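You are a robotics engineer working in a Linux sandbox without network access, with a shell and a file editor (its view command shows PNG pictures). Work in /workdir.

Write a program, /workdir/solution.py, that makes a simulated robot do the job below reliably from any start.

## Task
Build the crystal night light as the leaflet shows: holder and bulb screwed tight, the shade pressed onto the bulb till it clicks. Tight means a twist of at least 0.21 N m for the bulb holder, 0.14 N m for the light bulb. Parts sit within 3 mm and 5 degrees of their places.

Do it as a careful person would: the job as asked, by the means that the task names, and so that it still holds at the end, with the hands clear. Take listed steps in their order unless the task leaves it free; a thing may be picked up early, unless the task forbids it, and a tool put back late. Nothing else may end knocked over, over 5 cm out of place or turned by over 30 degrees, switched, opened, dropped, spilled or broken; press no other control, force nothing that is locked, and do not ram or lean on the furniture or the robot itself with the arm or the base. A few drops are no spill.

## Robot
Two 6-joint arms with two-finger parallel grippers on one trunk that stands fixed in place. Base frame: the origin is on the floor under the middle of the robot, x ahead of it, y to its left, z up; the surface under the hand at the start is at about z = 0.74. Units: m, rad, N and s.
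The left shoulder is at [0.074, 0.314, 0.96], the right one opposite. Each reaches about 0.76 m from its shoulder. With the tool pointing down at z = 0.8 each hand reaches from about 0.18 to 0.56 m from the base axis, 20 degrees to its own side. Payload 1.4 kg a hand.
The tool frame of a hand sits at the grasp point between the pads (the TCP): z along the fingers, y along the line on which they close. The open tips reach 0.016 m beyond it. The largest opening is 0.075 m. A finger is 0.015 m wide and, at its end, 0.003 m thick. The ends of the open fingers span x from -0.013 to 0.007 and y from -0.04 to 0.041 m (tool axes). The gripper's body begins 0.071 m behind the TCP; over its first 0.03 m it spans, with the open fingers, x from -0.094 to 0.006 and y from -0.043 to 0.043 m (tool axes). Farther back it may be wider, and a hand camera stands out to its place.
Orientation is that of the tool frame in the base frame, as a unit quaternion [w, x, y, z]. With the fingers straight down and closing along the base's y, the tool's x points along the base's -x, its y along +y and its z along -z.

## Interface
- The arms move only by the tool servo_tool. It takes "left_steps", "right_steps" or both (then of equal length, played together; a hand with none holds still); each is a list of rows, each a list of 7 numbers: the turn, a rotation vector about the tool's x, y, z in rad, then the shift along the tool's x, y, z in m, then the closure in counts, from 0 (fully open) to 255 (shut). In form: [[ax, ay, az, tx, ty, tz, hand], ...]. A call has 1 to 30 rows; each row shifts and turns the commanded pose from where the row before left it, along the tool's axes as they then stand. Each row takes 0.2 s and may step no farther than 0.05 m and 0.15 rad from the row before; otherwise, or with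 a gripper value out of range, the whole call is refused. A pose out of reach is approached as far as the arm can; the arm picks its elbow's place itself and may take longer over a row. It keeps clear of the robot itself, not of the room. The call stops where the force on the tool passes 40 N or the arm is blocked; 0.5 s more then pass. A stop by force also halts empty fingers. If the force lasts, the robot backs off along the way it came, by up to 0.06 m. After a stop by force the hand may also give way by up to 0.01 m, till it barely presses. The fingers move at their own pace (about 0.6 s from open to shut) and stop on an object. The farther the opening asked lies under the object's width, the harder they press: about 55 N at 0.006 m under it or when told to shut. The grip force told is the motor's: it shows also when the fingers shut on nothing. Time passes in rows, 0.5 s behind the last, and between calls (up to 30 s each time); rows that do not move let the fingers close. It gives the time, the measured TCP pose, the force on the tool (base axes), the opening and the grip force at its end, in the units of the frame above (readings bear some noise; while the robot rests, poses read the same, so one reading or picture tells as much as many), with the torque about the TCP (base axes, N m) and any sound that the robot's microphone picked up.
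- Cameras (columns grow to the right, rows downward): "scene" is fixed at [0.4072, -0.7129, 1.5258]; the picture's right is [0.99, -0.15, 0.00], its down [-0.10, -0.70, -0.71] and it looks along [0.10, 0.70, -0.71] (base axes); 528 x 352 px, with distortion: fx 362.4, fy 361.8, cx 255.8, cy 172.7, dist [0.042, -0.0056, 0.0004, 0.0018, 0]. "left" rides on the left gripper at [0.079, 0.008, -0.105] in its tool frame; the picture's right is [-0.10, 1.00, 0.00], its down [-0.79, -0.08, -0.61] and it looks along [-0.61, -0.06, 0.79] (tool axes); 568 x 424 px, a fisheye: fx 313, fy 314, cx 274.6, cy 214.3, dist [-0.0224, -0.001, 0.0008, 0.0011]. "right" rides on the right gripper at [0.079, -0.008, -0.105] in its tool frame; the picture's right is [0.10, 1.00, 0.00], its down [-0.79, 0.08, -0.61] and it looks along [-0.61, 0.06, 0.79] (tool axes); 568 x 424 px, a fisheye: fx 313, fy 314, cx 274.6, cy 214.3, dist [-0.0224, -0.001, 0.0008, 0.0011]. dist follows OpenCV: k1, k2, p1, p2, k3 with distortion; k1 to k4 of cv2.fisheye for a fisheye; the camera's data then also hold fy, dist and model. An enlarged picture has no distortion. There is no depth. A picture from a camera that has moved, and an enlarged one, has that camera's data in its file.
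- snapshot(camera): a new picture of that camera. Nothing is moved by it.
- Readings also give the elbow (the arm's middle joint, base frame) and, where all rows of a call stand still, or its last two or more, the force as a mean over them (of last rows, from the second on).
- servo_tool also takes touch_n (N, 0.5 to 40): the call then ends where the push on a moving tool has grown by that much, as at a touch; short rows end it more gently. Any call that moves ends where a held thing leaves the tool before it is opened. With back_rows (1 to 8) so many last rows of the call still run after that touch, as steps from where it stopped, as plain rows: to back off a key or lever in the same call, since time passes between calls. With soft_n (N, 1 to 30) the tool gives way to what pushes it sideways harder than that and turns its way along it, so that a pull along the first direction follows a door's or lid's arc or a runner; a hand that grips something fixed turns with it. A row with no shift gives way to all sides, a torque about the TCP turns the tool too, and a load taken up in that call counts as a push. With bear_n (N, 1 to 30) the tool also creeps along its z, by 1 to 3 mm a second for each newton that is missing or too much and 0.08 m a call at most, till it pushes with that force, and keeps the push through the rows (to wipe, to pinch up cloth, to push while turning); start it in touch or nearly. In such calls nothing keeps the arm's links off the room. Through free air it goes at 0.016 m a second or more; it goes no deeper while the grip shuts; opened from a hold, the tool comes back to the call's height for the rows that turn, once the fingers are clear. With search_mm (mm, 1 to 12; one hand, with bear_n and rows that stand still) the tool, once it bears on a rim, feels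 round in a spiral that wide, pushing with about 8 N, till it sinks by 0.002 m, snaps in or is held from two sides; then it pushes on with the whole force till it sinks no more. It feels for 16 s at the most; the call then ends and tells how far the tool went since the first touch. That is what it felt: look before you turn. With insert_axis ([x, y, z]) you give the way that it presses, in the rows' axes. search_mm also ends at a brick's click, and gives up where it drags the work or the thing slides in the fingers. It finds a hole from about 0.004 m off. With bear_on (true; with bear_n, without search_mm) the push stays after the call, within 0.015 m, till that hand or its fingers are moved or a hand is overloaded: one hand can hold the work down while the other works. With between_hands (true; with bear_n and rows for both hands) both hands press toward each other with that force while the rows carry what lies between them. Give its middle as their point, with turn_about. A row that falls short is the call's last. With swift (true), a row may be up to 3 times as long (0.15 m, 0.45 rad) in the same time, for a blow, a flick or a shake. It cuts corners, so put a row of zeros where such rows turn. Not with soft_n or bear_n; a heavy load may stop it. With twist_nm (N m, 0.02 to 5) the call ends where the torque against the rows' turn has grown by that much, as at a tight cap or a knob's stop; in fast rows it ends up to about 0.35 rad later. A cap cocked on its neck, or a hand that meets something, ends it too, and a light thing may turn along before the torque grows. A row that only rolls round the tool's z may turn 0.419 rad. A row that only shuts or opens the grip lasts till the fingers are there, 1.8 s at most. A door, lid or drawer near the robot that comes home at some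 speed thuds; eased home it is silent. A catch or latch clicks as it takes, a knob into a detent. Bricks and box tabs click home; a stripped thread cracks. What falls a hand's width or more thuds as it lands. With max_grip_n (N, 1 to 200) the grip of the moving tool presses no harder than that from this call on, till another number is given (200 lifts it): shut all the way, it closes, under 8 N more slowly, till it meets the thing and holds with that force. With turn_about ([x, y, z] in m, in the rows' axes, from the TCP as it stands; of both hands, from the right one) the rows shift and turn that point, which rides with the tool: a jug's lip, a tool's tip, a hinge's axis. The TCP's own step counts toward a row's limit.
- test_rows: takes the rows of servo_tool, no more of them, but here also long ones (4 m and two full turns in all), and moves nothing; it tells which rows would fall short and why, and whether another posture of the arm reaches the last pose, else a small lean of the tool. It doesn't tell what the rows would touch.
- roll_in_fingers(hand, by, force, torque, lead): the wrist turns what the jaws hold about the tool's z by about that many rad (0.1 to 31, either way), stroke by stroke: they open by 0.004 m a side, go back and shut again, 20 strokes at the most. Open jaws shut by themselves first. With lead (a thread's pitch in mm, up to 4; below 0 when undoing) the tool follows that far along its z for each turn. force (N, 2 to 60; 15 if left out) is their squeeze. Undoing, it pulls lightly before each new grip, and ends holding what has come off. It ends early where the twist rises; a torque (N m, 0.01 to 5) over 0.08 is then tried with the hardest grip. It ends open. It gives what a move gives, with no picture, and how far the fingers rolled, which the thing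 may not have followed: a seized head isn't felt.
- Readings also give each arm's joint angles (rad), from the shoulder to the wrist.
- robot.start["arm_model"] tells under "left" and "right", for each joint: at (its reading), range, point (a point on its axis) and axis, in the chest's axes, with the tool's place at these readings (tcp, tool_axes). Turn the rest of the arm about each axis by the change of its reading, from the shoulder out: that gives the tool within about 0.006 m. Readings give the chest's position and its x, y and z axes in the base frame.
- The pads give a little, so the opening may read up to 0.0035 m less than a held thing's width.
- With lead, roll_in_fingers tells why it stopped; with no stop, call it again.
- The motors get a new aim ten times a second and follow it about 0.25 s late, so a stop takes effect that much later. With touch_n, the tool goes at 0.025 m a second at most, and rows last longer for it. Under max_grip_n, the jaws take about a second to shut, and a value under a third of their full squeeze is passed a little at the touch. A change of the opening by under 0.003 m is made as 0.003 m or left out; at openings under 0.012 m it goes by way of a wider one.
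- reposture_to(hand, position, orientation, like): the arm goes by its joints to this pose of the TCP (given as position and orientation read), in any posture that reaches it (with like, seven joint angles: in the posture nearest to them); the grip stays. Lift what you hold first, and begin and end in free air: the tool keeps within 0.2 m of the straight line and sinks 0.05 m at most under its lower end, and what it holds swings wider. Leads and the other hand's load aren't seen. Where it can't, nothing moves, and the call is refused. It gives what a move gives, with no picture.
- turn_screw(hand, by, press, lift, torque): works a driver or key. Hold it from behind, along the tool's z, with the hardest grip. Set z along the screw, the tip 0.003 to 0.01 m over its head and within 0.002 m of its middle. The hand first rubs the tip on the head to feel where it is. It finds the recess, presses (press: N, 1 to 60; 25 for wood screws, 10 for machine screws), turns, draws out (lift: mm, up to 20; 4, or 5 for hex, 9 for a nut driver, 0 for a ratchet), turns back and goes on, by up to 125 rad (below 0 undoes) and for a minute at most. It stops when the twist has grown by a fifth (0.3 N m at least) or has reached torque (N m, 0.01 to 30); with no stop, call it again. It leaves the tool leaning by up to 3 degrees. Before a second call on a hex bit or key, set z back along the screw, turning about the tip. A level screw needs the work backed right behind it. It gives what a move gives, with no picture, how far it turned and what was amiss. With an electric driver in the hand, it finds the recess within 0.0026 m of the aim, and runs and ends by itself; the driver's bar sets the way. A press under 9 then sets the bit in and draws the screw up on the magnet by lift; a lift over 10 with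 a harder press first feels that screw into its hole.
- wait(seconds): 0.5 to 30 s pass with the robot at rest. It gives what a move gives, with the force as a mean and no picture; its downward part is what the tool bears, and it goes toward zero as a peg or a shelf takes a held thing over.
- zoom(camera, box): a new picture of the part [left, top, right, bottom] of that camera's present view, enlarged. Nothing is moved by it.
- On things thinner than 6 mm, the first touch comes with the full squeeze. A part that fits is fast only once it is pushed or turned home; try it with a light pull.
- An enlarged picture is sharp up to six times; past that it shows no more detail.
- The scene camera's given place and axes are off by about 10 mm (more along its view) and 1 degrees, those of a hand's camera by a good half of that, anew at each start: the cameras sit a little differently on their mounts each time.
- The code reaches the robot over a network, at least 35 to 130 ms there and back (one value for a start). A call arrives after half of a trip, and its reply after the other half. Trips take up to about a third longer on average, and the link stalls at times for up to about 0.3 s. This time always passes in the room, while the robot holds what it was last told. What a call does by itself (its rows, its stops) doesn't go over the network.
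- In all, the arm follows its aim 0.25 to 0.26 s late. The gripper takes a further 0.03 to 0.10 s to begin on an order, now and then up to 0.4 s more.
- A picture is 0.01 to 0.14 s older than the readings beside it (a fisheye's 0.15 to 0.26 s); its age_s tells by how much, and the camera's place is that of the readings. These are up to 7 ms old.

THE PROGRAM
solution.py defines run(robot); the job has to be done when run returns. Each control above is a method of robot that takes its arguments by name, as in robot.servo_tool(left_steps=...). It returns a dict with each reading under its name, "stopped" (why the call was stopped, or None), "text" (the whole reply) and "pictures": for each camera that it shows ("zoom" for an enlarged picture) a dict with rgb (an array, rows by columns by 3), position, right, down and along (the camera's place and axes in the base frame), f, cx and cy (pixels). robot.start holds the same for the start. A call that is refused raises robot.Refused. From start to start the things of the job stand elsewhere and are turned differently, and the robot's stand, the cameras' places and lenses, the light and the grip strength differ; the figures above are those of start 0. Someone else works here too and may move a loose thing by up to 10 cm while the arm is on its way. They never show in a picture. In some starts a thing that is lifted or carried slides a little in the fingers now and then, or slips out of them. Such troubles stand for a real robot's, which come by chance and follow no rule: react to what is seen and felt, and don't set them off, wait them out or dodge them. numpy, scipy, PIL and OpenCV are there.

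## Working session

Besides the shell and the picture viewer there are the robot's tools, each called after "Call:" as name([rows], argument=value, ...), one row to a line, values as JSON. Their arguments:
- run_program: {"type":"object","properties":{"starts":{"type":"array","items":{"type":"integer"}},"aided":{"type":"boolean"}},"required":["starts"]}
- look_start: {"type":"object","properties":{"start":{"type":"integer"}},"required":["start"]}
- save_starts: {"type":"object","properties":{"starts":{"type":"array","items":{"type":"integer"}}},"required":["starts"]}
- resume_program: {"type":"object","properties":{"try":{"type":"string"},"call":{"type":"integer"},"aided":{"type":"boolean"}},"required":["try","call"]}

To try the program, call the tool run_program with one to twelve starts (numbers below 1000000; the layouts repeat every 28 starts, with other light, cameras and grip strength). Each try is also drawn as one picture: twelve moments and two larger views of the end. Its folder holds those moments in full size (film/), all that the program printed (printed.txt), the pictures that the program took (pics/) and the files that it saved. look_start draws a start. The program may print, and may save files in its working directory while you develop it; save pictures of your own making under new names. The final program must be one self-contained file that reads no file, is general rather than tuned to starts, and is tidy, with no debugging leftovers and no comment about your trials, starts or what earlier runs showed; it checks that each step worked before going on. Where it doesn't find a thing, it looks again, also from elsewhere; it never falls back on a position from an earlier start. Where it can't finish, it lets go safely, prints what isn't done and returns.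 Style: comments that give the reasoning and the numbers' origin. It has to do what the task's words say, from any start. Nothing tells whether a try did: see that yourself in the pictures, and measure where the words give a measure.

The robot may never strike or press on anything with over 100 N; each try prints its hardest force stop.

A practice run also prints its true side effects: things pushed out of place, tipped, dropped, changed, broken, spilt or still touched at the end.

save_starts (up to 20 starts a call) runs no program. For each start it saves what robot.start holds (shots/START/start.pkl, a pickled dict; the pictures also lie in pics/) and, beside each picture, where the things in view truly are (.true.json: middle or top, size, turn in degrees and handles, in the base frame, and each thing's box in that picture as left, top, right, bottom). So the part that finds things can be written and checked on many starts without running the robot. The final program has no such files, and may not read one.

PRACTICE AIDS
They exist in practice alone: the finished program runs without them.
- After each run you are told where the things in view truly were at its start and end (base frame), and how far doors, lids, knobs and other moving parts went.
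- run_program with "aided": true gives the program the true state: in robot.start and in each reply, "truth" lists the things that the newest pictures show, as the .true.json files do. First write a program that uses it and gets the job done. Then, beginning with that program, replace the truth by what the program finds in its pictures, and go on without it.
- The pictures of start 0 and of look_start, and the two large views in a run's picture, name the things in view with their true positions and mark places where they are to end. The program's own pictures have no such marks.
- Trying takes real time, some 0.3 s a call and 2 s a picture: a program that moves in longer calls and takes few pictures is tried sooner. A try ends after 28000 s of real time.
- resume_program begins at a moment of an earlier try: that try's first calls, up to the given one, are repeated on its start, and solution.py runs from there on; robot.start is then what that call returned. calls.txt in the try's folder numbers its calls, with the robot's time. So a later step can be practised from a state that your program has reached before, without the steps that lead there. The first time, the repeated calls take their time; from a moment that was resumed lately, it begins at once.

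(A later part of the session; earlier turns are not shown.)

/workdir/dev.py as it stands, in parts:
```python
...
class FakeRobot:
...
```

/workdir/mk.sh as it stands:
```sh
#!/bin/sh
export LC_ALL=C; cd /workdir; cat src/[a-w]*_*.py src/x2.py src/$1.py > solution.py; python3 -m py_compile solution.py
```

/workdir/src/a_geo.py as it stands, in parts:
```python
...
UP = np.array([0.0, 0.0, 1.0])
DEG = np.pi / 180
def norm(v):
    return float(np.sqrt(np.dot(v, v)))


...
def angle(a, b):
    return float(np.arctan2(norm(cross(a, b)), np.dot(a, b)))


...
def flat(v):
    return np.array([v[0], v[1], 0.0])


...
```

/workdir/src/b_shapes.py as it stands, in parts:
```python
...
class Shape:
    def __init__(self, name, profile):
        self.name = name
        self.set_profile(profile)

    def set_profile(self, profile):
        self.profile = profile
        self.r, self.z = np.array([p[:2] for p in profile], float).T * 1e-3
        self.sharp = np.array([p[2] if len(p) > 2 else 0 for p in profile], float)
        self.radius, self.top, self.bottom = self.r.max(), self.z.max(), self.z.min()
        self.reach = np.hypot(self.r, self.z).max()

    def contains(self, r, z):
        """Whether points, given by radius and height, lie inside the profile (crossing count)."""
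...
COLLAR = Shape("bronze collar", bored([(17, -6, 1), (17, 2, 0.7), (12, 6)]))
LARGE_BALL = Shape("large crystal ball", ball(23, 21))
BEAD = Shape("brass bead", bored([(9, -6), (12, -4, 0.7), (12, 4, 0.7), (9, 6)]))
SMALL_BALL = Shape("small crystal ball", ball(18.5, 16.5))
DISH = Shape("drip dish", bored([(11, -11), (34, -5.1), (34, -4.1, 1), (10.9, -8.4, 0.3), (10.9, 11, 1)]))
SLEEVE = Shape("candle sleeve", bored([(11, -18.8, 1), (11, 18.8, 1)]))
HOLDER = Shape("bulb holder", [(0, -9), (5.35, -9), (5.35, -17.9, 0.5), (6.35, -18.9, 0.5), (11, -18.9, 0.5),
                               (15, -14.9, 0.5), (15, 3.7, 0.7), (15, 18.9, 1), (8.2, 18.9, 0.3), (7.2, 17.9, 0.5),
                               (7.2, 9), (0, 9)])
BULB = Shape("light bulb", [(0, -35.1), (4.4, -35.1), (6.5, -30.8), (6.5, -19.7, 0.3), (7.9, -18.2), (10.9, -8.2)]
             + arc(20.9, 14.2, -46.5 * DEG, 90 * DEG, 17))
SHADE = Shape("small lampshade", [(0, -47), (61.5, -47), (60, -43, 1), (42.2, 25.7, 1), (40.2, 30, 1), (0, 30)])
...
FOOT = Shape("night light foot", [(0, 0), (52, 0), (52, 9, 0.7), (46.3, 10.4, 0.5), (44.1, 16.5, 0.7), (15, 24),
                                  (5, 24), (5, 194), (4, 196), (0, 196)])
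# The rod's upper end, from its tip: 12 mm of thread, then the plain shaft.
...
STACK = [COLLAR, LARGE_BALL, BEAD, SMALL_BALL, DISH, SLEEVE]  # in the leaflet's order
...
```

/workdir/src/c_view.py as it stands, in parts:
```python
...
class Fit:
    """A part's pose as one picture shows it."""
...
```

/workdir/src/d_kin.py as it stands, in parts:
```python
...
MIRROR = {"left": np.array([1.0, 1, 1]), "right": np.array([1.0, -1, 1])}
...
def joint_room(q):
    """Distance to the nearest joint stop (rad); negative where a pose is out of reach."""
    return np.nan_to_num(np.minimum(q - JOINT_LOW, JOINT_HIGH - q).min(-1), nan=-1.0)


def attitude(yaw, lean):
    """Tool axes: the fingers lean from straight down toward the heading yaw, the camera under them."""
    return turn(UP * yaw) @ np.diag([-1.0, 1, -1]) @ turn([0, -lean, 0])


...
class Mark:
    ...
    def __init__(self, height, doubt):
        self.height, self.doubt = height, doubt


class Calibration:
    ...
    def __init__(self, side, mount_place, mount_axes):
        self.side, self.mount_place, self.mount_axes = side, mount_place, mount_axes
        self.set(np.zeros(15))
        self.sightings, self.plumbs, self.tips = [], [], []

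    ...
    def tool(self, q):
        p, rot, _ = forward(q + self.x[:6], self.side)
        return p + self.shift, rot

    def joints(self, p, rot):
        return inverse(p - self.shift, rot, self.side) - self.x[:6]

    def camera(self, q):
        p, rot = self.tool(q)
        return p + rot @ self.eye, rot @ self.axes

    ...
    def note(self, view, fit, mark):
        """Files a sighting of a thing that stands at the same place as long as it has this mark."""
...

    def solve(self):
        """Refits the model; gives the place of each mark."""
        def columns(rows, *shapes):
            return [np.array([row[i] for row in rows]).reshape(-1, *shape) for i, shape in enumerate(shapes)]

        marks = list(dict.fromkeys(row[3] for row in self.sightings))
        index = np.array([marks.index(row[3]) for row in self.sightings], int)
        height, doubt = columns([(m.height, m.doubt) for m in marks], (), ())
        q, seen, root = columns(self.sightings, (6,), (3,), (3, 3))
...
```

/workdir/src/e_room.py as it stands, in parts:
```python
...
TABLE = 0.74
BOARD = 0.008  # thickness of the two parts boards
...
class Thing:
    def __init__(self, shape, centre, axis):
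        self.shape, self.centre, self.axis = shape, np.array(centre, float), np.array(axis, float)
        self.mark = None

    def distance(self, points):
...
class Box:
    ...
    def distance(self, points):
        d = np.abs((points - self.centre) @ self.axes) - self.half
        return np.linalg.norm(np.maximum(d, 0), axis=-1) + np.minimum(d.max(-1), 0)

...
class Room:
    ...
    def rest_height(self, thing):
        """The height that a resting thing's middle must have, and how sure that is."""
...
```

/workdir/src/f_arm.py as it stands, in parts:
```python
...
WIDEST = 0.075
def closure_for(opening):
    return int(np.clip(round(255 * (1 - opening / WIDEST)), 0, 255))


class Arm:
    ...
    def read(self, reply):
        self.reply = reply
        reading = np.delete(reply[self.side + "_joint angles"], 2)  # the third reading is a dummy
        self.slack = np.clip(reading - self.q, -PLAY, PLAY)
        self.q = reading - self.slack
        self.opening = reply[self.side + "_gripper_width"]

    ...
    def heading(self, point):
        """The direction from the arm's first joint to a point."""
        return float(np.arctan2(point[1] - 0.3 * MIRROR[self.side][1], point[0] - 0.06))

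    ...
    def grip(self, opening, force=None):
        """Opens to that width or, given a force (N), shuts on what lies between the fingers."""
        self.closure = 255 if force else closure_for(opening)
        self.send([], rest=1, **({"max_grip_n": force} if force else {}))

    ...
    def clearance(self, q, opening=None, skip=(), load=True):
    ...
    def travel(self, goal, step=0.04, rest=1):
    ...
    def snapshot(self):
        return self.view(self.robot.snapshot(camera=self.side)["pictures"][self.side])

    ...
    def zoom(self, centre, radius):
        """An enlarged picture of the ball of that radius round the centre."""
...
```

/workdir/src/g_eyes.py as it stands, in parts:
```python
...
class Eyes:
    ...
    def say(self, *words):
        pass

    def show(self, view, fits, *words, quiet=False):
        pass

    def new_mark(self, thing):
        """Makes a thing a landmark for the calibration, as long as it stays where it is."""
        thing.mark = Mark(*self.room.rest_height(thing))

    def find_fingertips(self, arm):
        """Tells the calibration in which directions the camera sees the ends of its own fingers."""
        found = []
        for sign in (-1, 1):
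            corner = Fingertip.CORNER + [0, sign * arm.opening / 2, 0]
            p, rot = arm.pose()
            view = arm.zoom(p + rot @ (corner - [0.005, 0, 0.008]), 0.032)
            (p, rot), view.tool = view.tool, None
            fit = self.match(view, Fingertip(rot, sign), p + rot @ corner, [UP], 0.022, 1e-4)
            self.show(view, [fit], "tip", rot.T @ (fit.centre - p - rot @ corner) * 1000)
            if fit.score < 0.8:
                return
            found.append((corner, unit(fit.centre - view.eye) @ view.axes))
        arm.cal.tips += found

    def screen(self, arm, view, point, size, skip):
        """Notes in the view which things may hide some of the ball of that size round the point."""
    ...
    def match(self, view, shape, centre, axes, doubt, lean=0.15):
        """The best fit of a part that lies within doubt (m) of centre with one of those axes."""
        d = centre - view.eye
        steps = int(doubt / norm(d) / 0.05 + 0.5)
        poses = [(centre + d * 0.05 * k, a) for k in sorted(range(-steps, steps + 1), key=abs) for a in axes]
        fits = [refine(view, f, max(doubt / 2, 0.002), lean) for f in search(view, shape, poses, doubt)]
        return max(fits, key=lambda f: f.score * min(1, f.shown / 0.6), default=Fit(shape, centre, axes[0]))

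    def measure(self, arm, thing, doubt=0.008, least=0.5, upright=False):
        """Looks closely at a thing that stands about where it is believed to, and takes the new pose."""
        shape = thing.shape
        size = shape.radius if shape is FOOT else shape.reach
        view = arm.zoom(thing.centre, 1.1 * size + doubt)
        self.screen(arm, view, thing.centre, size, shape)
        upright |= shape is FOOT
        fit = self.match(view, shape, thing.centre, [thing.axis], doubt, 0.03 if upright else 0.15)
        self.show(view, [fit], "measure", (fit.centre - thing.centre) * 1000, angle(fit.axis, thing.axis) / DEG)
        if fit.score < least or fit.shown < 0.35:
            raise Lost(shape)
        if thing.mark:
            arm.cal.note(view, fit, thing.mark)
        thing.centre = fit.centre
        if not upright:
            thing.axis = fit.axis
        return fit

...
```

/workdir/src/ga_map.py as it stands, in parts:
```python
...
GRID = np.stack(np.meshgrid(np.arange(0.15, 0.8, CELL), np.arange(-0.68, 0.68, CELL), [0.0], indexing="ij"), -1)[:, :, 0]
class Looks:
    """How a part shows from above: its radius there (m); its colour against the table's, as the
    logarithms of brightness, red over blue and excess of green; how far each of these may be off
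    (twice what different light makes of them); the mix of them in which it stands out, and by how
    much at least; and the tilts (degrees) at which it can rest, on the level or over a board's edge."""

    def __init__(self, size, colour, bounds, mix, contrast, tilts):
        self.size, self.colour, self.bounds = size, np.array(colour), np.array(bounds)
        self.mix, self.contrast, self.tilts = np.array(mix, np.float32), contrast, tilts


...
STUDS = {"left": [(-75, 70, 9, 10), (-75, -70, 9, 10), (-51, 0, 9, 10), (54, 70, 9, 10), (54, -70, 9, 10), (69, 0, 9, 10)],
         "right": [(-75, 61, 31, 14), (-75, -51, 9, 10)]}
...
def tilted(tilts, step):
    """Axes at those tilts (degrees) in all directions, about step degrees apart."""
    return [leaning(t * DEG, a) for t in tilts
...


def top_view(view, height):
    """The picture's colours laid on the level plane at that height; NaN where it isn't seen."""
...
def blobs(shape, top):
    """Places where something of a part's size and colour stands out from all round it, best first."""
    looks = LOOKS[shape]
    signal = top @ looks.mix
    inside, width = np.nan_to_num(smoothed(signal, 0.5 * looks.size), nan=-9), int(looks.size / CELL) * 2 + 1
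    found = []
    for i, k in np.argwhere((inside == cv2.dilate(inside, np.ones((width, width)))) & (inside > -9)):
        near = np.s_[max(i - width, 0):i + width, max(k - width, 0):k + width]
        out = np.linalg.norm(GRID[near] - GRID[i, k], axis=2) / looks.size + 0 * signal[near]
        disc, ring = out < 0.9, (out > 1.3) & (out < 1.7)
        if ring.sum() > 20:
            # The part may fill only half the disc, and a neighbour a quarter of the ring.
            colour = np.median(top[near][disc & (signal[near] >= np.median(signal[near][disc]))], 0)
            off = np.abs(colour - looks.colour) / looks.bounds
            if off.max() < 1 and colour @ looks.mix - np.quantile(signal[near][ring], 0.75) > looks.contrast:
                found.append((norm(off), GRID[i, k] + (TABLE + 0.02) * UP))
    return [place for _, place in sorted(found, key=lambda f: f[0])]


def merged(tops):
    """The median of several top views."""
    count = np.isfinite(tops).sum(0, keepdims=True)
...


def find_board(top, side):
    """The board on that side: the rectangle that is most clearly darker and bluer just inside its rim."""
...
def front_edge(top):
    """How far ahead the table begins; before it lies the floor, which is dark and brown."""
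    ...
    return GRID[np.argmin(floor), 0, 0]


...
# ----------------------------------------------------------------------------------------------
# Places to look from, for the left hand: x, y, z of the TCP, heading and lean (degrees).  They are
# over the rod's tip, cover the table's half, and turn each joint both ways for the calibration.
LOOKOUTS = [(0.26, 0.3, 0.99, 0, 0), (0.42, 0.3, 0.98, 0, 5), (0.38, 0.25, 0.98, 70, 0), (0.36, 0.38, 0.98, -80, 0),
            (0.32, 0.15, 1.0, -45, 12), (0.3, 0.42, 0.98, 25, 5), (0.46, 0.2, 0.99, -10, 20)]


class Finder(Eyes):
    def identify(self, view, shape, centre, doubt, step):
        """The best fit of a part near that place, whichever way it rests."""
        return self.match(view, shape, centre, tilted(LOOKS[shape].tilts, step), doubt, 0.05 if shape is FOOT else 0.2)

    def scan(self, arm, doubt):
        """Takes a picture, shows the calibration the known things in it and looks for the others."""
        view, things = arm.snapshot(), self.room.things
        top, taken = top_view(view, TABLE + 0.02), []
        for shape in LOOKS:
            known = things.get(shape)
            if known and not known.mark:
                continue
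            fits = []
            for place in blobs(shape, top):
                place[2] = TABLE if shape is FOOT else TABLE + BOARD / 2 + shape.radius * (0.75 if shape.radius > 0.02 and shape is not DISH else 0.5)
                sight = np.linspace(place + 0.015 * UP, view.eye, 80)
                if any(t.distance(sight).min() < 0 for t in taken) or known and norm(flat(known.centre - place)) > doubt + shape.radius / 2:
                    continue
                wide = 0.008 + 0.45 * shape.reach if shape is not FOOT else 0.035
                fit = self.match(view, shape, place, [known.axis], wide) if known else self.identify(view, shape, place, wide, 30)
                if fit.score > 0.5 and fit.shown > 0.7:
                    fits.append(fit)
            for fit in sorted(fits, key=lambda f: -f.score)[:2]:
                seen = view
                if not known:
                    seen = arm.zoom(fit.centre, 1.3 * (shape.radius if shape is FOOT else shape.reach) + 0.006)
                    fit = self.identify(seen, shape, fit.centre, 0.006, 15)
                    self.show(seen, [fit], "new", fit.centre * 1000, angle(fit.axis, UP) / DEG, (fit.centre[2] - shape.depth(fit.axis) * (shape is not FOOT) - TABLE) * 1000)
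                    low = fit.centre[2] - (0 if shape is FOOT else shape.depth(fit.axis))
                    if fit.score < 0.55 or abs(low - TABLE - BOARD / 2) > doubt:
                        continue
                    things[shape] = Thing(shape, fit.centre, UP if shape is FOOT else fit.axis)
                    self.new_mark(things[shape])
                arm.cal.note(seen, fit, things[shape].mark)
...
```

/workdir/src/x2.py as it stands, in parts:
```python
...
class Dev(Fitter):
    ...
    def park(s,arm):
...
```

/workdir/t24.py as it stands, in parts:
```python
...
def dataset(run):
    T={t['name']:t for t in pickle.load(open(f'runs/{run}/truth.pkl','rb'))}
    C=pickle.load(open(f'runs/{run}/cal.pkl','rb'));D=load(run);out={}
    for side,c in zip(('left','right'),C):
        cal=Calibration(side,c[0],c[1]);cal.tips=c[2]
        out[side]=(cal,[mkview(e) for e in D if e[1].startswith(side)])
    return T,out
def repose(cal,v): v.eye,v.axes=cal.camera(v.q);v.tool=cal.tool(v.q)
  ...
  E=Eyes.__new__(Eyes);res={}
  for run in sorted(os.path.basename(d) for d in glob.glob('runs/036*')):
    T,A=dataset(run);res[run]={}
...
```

View /workdir/v/a.png

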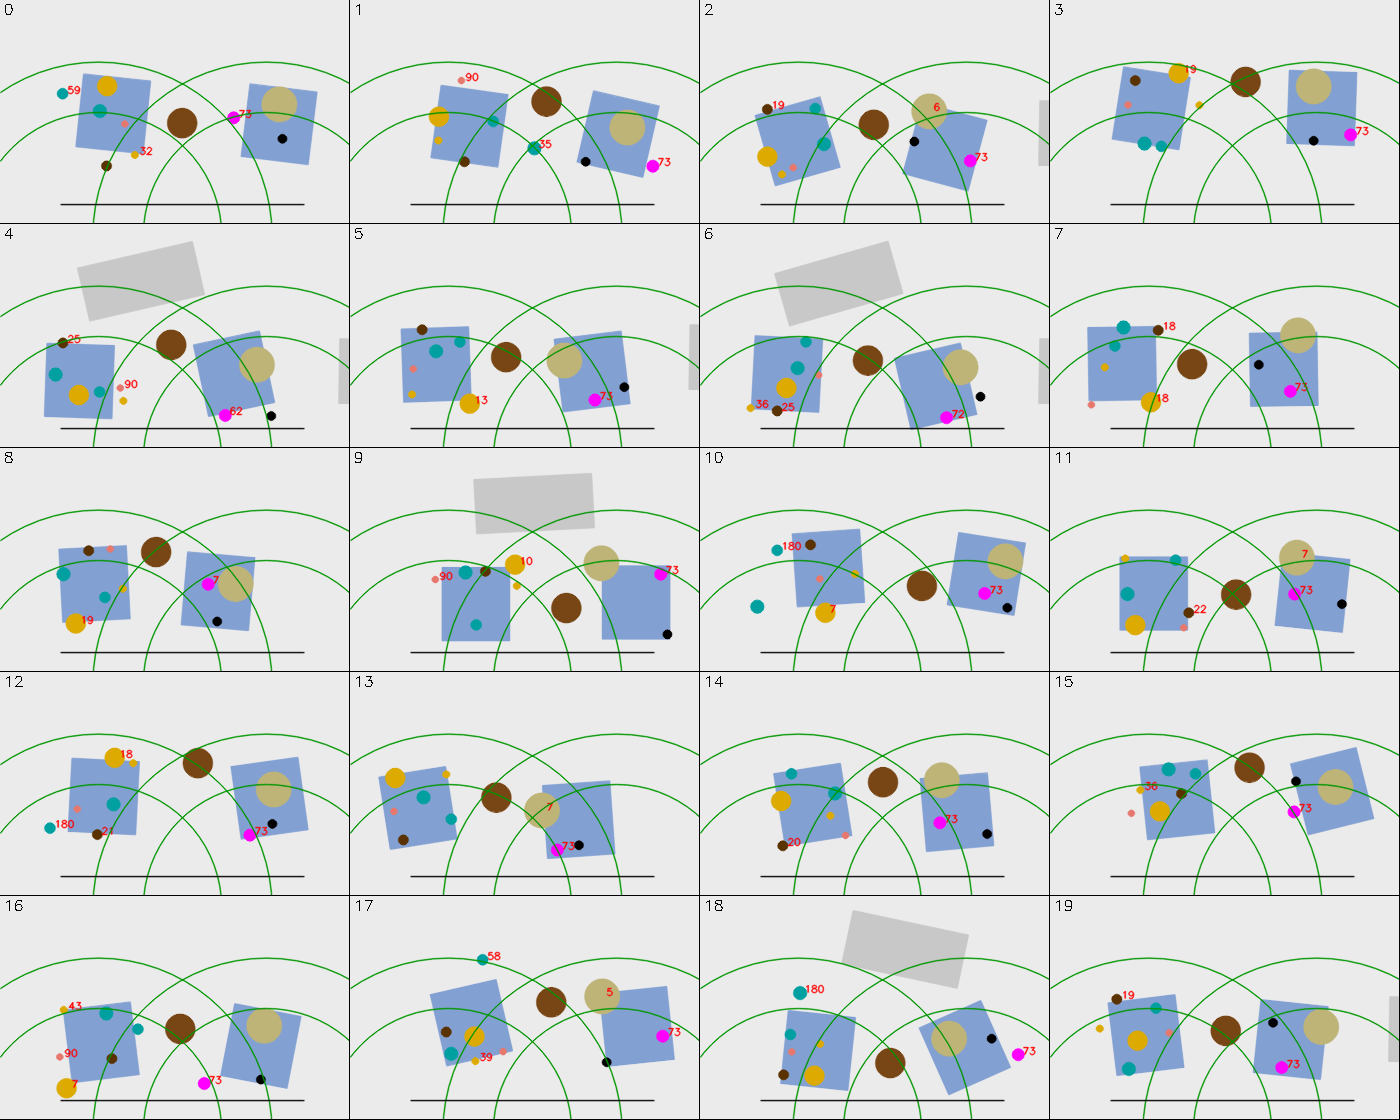

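View /workdir/v/b.png

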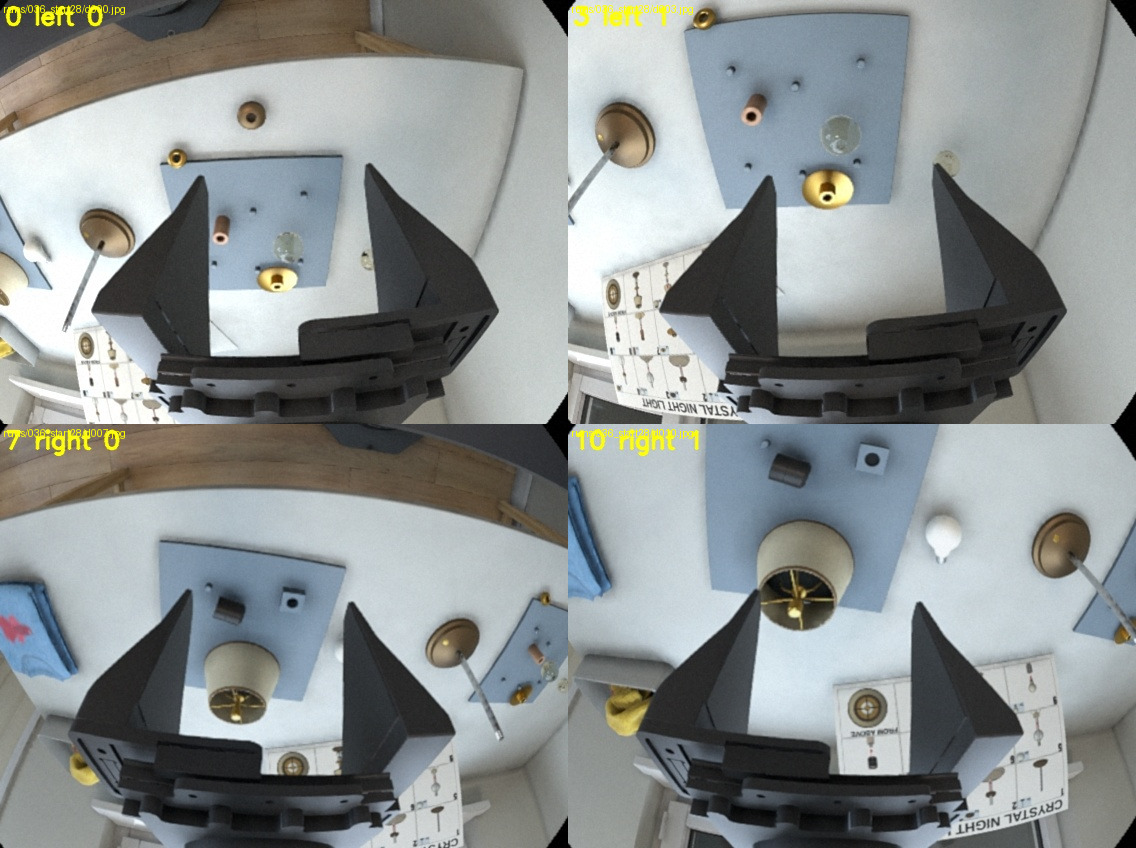

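```bash
cd /workdir
python3 - <<'E'
import re
s=open('src/ga_map.py').read()
i=s.index('# Places to look from')
s=s[:i]+'''# Places to look from, for the left hand: x, y, z of the TCP, heading and lean (degrees).  They are
# over the rod's tip, cover the table's half, and turn each joint both ways for the calibration.
LOOKOUTS = [(0.26, 0.3, 0.99, 0, 0), (0.42, 0.3, 0.98, 0, 5), (0.38, 0.25, 0.98, 70, 0), (0.36, 0.38, 0.98, -80, 0),
            (0.32, 0.15, 1.0, -45, 12), (0.3, 0.42, 0.98, 25, 5), (0.46, 0.2, 0.99, -10, 20)]
OWN = {"left": [FOOT] + STACK, "right": [FOOT, HOLDER, BULB, SHADE]}  # what lies in front of each arm


class Finder(Eyes):
    def identify(self, view, shape, centre, doubt, step):
        """The best fit of a part near that place, whichever way it rests."""
        return self.match(view, shape, centre, tilted(LOOKS[shape].tilts, step), doubt, 0.05 if shape is FOOT else 0.2)

    def scan(self, arm, shapes, doubt):
        """Takes a picture and looks in it for those parts, each within doubt (m) of its place if it has one."""
        view, things = arm.snapshot(), self.room.things
        top = top_view(view, TABLE + 0.02)
        taken = [thing for shape, thing in things.items() if shape not in shapes]
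        for shape in (s for s in LOOKS if s in shapes):
            known, wide = things.get(shape), 0.008 + 0.45 * shape.size
            near, others = [], []
            for place in blobs(shape, top):
                sight = np.linspace(place + 0.015 * UP, view.eye, 80)
                if norm(place - view.eye) < 0.55 and all(t.distance(sight).min() > 0 for t in taken):
                    (near if known and norm(flat(known.centre - place)) < doubt + shape.radius / 2 else others).append(place)
            fits = [f for f in (self.match(view, shape, place, [known.axis], wide) for place in near) if f.score > 0.5 and f.shown > 0.7]
            best = max(fits, key=lambda f: f.score, default=None)
            if best:
                arm.cal.note(view, best, known.mark)
            # A likeness elsewhere has to fit better than the first, or else very well while the first is gone.
            least = 0.55 if not known else known.score + 0.03 if best else min(known.score + 0.03, 0.8)
            fits = [self.identify(view, shape, place, wide, 30) for place in others[:5] if least < 0.85]
            for rough in sorted((f for f in fits if f.score > 0.45 and f.shown > 0.7), key=lambda f: -f.score)[:2]:
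                close = arm.zoom(rough.centre, 1.3 * shape.size + 0.006)
                fit = self.identify(close, shape, rough.centre, 0.006, 15)
                thing = Thing(shape, fit.centre, UP if shape is FOOT else fit.axis, fit.score)
                self.new_mark(thing)
                self.show(close, [fit], "new", fit.centre * 1000, angle(fit.axis, UP) / DEG, (fit.centre[2] - thing.mark.height) * 1000, rough.score, least)
                # Its size in the picture tells its distance, and so whether it rests on the table.
                if fit.score > least and abs(fit.centre[2] - thing.mark.height) < doubt:
                    if known:
                        arm.cal.forget(known.mark)
                    things[shape], known, best, least = thing, thing, fit, fit.score
                    arm.cal.note(close, fit, thing.mark)
            if best:
                taken.append(Thing(shape, best.centre, best.axis))
        self.show(view, [Fit(t.shape, t.centre, t.axis) for t in taken], "scan", quiet=True)
        return view

    def go_to_lookout(self, arm, x, y, z, yaw, lean):
        """Tells whether the hand could go there."""
        mirror = MIRROR[arm.side]
        q = arm.cal.joints(np.array([x, y, z]) * mirror, attitude(yaw * DEG * mirror[1], lean * DEG))
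        if joint_room(q) < 0.02 or arm.clearance(q) < 0.03:
            return False
        arm.travel(q, rest=2)
        return True

    def calibrate(self, arm):
        places = arm.cal.solve()
        for thing in self.room.things.values():
            thing.centre = places.get(thing.mark, thing.centre)

    def survey(self, arm):
        """Calibrates the arm and maps its half of the table."""
        views = []
        for lookout in LOOKOUTS:
            if self.go_to_lookout(arm, *lookout):
                if not arm.cal.tips:
                    arm.grip(WIDEST)
                    self.find_fingertips(arm)
                    arm.grip(0)  # shut fingers hide less
                    self.calibrate(arm)
                # Errors of 6 degrees misplace a thing by 5 cm at first.
                views.append(self.scan(arm, OWN[arm.side], 0.05 if len(views) < 3 else 0.025))
                self.calibrate(arm)
        for view in views:
            (view.eye, view.axes), view.tool = arm.cal.camera(view.q), arm.cal.tool(view.q)
        top = merged([top_view(view, TABLE + BOARD / 2) for view in views])
        board = find_board(top, arm.side)
        self.room.boards.append(board)
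        for x, y, width, height in np.array(STUDS[arm.side]) * 1e-3:
            self.room.studs.append(Box(board.centre + board.axes @ [x, y, (BOARD + height) / 2],
                                       [width / 2, width / 2, height / 2], np.arctan2(*board.axes[1::-1, 0])))
        self.room.front = max(self.room.front, front_edge(top))
        for shape in self.room.things.keys() & OWN[arm.side]:
            thing = self.room.things[shape]
            thing.mark.height, thing.mark.doubt = self.room.rest_height(thing)
        self.calibrate(arm)
        return top


'''
s=s.replace('''                found.append((norm(off), GRID[i, k] + (TABLE + 0.02) * UP))''','''                found.append((norm(off), GRID[i, k] + (TABLE + looks.height) * UP))''')
s=s.replace('''    """How a part shows from above: its radius there (m); its colour''','''    """How a part shows from above: its radius there and its middle's usual height (m); its colour''')
s=s.replace('''    def __init__(self, size, colour, bounds, mix, contrast, tilts):
        self.size, self.colour, self.bounds = size, np.array(colour), np.array(bounds)''','''    def __init__(self, size, height, colour, bounds, mix, contrast, tilts):
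        self.size, self.height, self.colour, self.bounds = size, height, np.array(colour), np.array(bounds)''')
for n,h in dict(SHADE=.055,FOOT=0.0,DISH=.018,BULB=.022,HOLDER=.021,COLLAR=.012,SLEEVE=.022,BEAD=.012,LARGE_BALL=.026,SMALL_BALL=.022).items():
    s=re.sub(r'(    %s: Looks\([\d.]+,)'%n,r'\1 %s,'%h,s)
s=s.replace('''    found = []
    for i, k in np.argwhere((inside == cv2.dilate(inside, np.ones((width, width)))) & (inside > -9)):''','''    inside[GRID[..., 0] < 0.18] = -9  # the robot's own beam reaches 0.171 m ahead
    found = []
    for i, k in np.argwhere((inside == cv2.dilate(inside, np.ones((width, width)))) & (inside > -9)):''')
open('src/ga_map.py','w').write(s)
s=open('src/b_shapes.py').read()
s=s.replace('''    def __init__(self, name, profile):
        self.name = name
        self.set_profile(profile)

    def set_profile(self, profile):
        self.profile = profile
        self.r,''','''    def __init__(self, name, profile, size=None):
        self.name = name
        self.r,''')
s=s.replace('''        self.reach = np.hypot(self.r, self.z).max()
''','''        self.reach = np.hypot(self.r, self.z).max()
        self.size = size or self.reach  # radius of what a close look has to take in
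''')
s=s.replace("(5, 24), (5, 194), (4, 196), (0, 196)])","(5, 24), (5, 194), (4, 196), (0, 196)], 0.055)")
open('src/b_shapes.py','w').write(s)
s=open('src/e_room.py').read()
s=s.replace('''    def __init__(self, shape, centre, axis):
        self.shape, self.centre, self.axis = shape, np.array(centre, float), np.array(axis, float)
        self.mark = None''','''    def __init__(self, shape, centre, axis, score=0.0):
        self.shape, self.centre, self.axis = shape, np.array(centre, float), np.array(axis, float)
        self.score, self.mark = score, None''')
open('src/e_room.py','w').write(s)
s=open('src/d_kin.py').read()
s=s.replace('''    def solve(self):''','''    def forget(self, mark):
        self.sightings = [row for row in self.sightings if row[3] is not mark]

    def solve(self):''')
open('src/d_kin.py','w').write(s)
s=open('src/g_eyes.py').read()
s=s.replace('''        size = shape.radius if shape is FOOT else shape.reach
        view = arm.zoom(thing.centre, 1.1 * size + doubt)
        self.screen(arm, view, thing.centre, size, shape)''','''        view = arm.zoom(thing.centre, 1.1 * shape.size + doubt)
        self.screen(arm, view, thing.centre, shape.size, shape)''')
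open('src/g_eyes.py','w').write(s)
E
cat > src/e21.py <<'E'
def report(j):
    out=[];T=j.T
    for s in LOOKS:
        t=j.room.things.get(s)
        out.append(s.name[-6:]+(' MISSING' if not t else ' %.0f/%.0f(%.2f,%.0f)'%(norm(flat(t.centre-T[s.name]['centre']))*1000,(t.centre[2]-T[s.name]['centre'][2]+.098*(s is FOOT))*1000,t.score,angle(t.axis,UP)/DEG-T[s.name]['tilt'])))
    j.say('RESULT',*out,'front %.3f'%j.room.front)
def experiment(j):
    j.T={t['name']:t for t in j.robot.snapshot(camera='scene')['truth']+j.robot.start['truth']}
    pickle.dump(j.T,open('truth.pkl','wb'))
    for arm in (j.right,j.left):
        top=j.survey(arm)
        if arm is j.right: j.park(arm)
    report(j);L=j.left
    for s in (LARGE_BALL,SMALL_BALL):
        t=j.room.things.get(s)
        if not t: continue
        for lean,dy in ((10,0),(30,-35),(45,25)):
            rot=attitude(L.heading(t.centre)+dy*DEG,lean*DEG);p=t.centre+.05*UP-rot@[0,0,.005]
            q=L.cal.joints(p,rot)
            if joint_room(q)<.05 or L.clearance(q,.06)<.012: continue
            L.closure=closure_for(.06)
            try:
                L.travel(q,rest=2);v=L.zoom(t.centre,.035);f=j.match(v,s,t.centre,[UP],.01);j.show(v,[f],'ball',lean,(f.centre-t.centre)*1000)
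            except Trouble as e: j.say(e)
E
./mk.sh e21 && cat > t28.py <<'E'
from t24 import *
class J(Finder):
    def go_to_lookout(s,arm,*a):
        if not arm.V: return False
        arm.cur=arm.V.pop(0);return True
    def find_fingertips(s,arm): arm.cal.tips=arm.T
def fake(arm):
    def snap(): repose(arm.cal,arm.cur);return arm.cur
    arm.snapshot=snap;arm.zoom=lambda c,r:arm.cur;arm.grip=lambda *a:None
for run in sorted(os.path.basename(d) for d in glob.glob('runs/036*'))[int(sys.argv[1])::2]:
    T,A=dataset(run);j=J(FakeRobot());j.T=T;t0=time.time()
    for arm in (j.right,j.left):
        cal,arm.V=A[arm.side];arm.T=cal.tips;cal.tips=[];arm.cal=cal;fake(arm);top=j.survey(arm)
    out=[]
    for s in LOOKS:
        t=j.room.things.get(s)
        out.append(s.name[-6:]+(' MISSING' if not t else ' %.0f/%.0f'%(norm(flat(t.centre-T[s.name]['centre']))*1000,(t.centre[2]-T[s.name]['centre'][2]+.098*(s is FOOT))*1000)))
    print(run[-2:],*out,'front %.3f'%j.room.front,'%.0fs'%(time.time()-t0),flush=True)
E
export OMP_NUM_THREADS=1 OPENBLAS_NUM_THREADS=1; (python3 t28.py 0 > v/o0.txt 2>&1 & python3 t28.py 1 > v/o1.txt 2>&1; wait); cat v/o0.txt v/o1.txt
```

```text
28 pshade 3/-3 t foot 3/0 p dish 8/-1 t bulb 2/0 holder 0/1 collar 7/1 sleeve 6/1 s bead 6/2 l ball 6/-1 l ball 11/-1 front 0.250 7s
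30 pshade 2/-1 t foot 2/-0 p dish 2/1 t bulb 2/-3 holder 4/-1 collar 3/1 sleeve 1/-0 s bead 2/3 l ball 1/-0 l ball 1/1 front 0.200 8s
32 pshade 3/0 t foot 9/0 p dish 6/0 t bulb 4/2 holder 4/0 collar 7/-0 sleeve 6/0 s bead 5/1 l ball 7/2 l ball 7/1 front 0.152 8s
37 pshade 2/0 t foot 3/-0 p dish 3/1 t bulb 2/0 holder 2/-1 collar 3/-0 sleeve 3/-1 s bead 5/1 l ball 3/-0 l ball 4/1 front 0.152 8s
40 pshade 3/3 t foot 3/0 p dish 1/-1 t bulb 3/1 holder 4/1 collar 2/-0 sleeve 1/-0 s bead 2/-3 l ball 1/-0 l ball 2/2 front 0.250 7s
45 pshade 6/2 t foot 2/0 p dish 3/-1 t bulb 3/0 holder 0/-1 collar 2/-1 sleeve 3/-1 s bead 3/-1 l ball 3/0 l ball 3/-1 front 0.252 8s
29 pshade 3/2 t foot 5/0 p dish 4/-1 t bulb 3/1 holder 5/-1 collar 3/-0 sleeve 3/0 s bead 3/2 l ball 5/2 l ball 4/1 front 0.258 7s
31 pshade 6/-3 t foot 2/0 p dish 7/3 t bulb 5/-1 holder 2/-4 collar 3/-1 sleeve 2/-1 s bead 3/1 l ball 2/-0 l ball 2/-1 front 0.300 8s
34 pshade 4/1 t foot 2/-0 p dish 2/-0 t bulb 5/5 holder 4/1 collar 2/-0 sleeve 2/-1 s bead 2/5 l ball 1/0 l ball 1/-0 front 0.152 8s
38 pshade 6/-1 t foot 10/-0 p dish 4/3 t bulb 6/0 holder 6/1 collar 5/0 sleeve 4/1 s bead 6/1 l ball 2/3 l ball 4/-0 front 0.248 8s
44 pshade 4/-3 t foot 7/-0 p dish 4/2 t bulb 4/0 holder 2/-5 collar 3/1 sleeve 3/-0 s bead 2/2 l ball 1/0 l ball 2/3 front 0.154 8s
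46 pshade 4/3 t foot 7/-0 p dish 5/1 t bulb 427/7 holder 3/0 collar 4/1 sleeve 4/0 s bead 3/0 l ball 4/-0 l ball 4/2 front 0.154 8s
```

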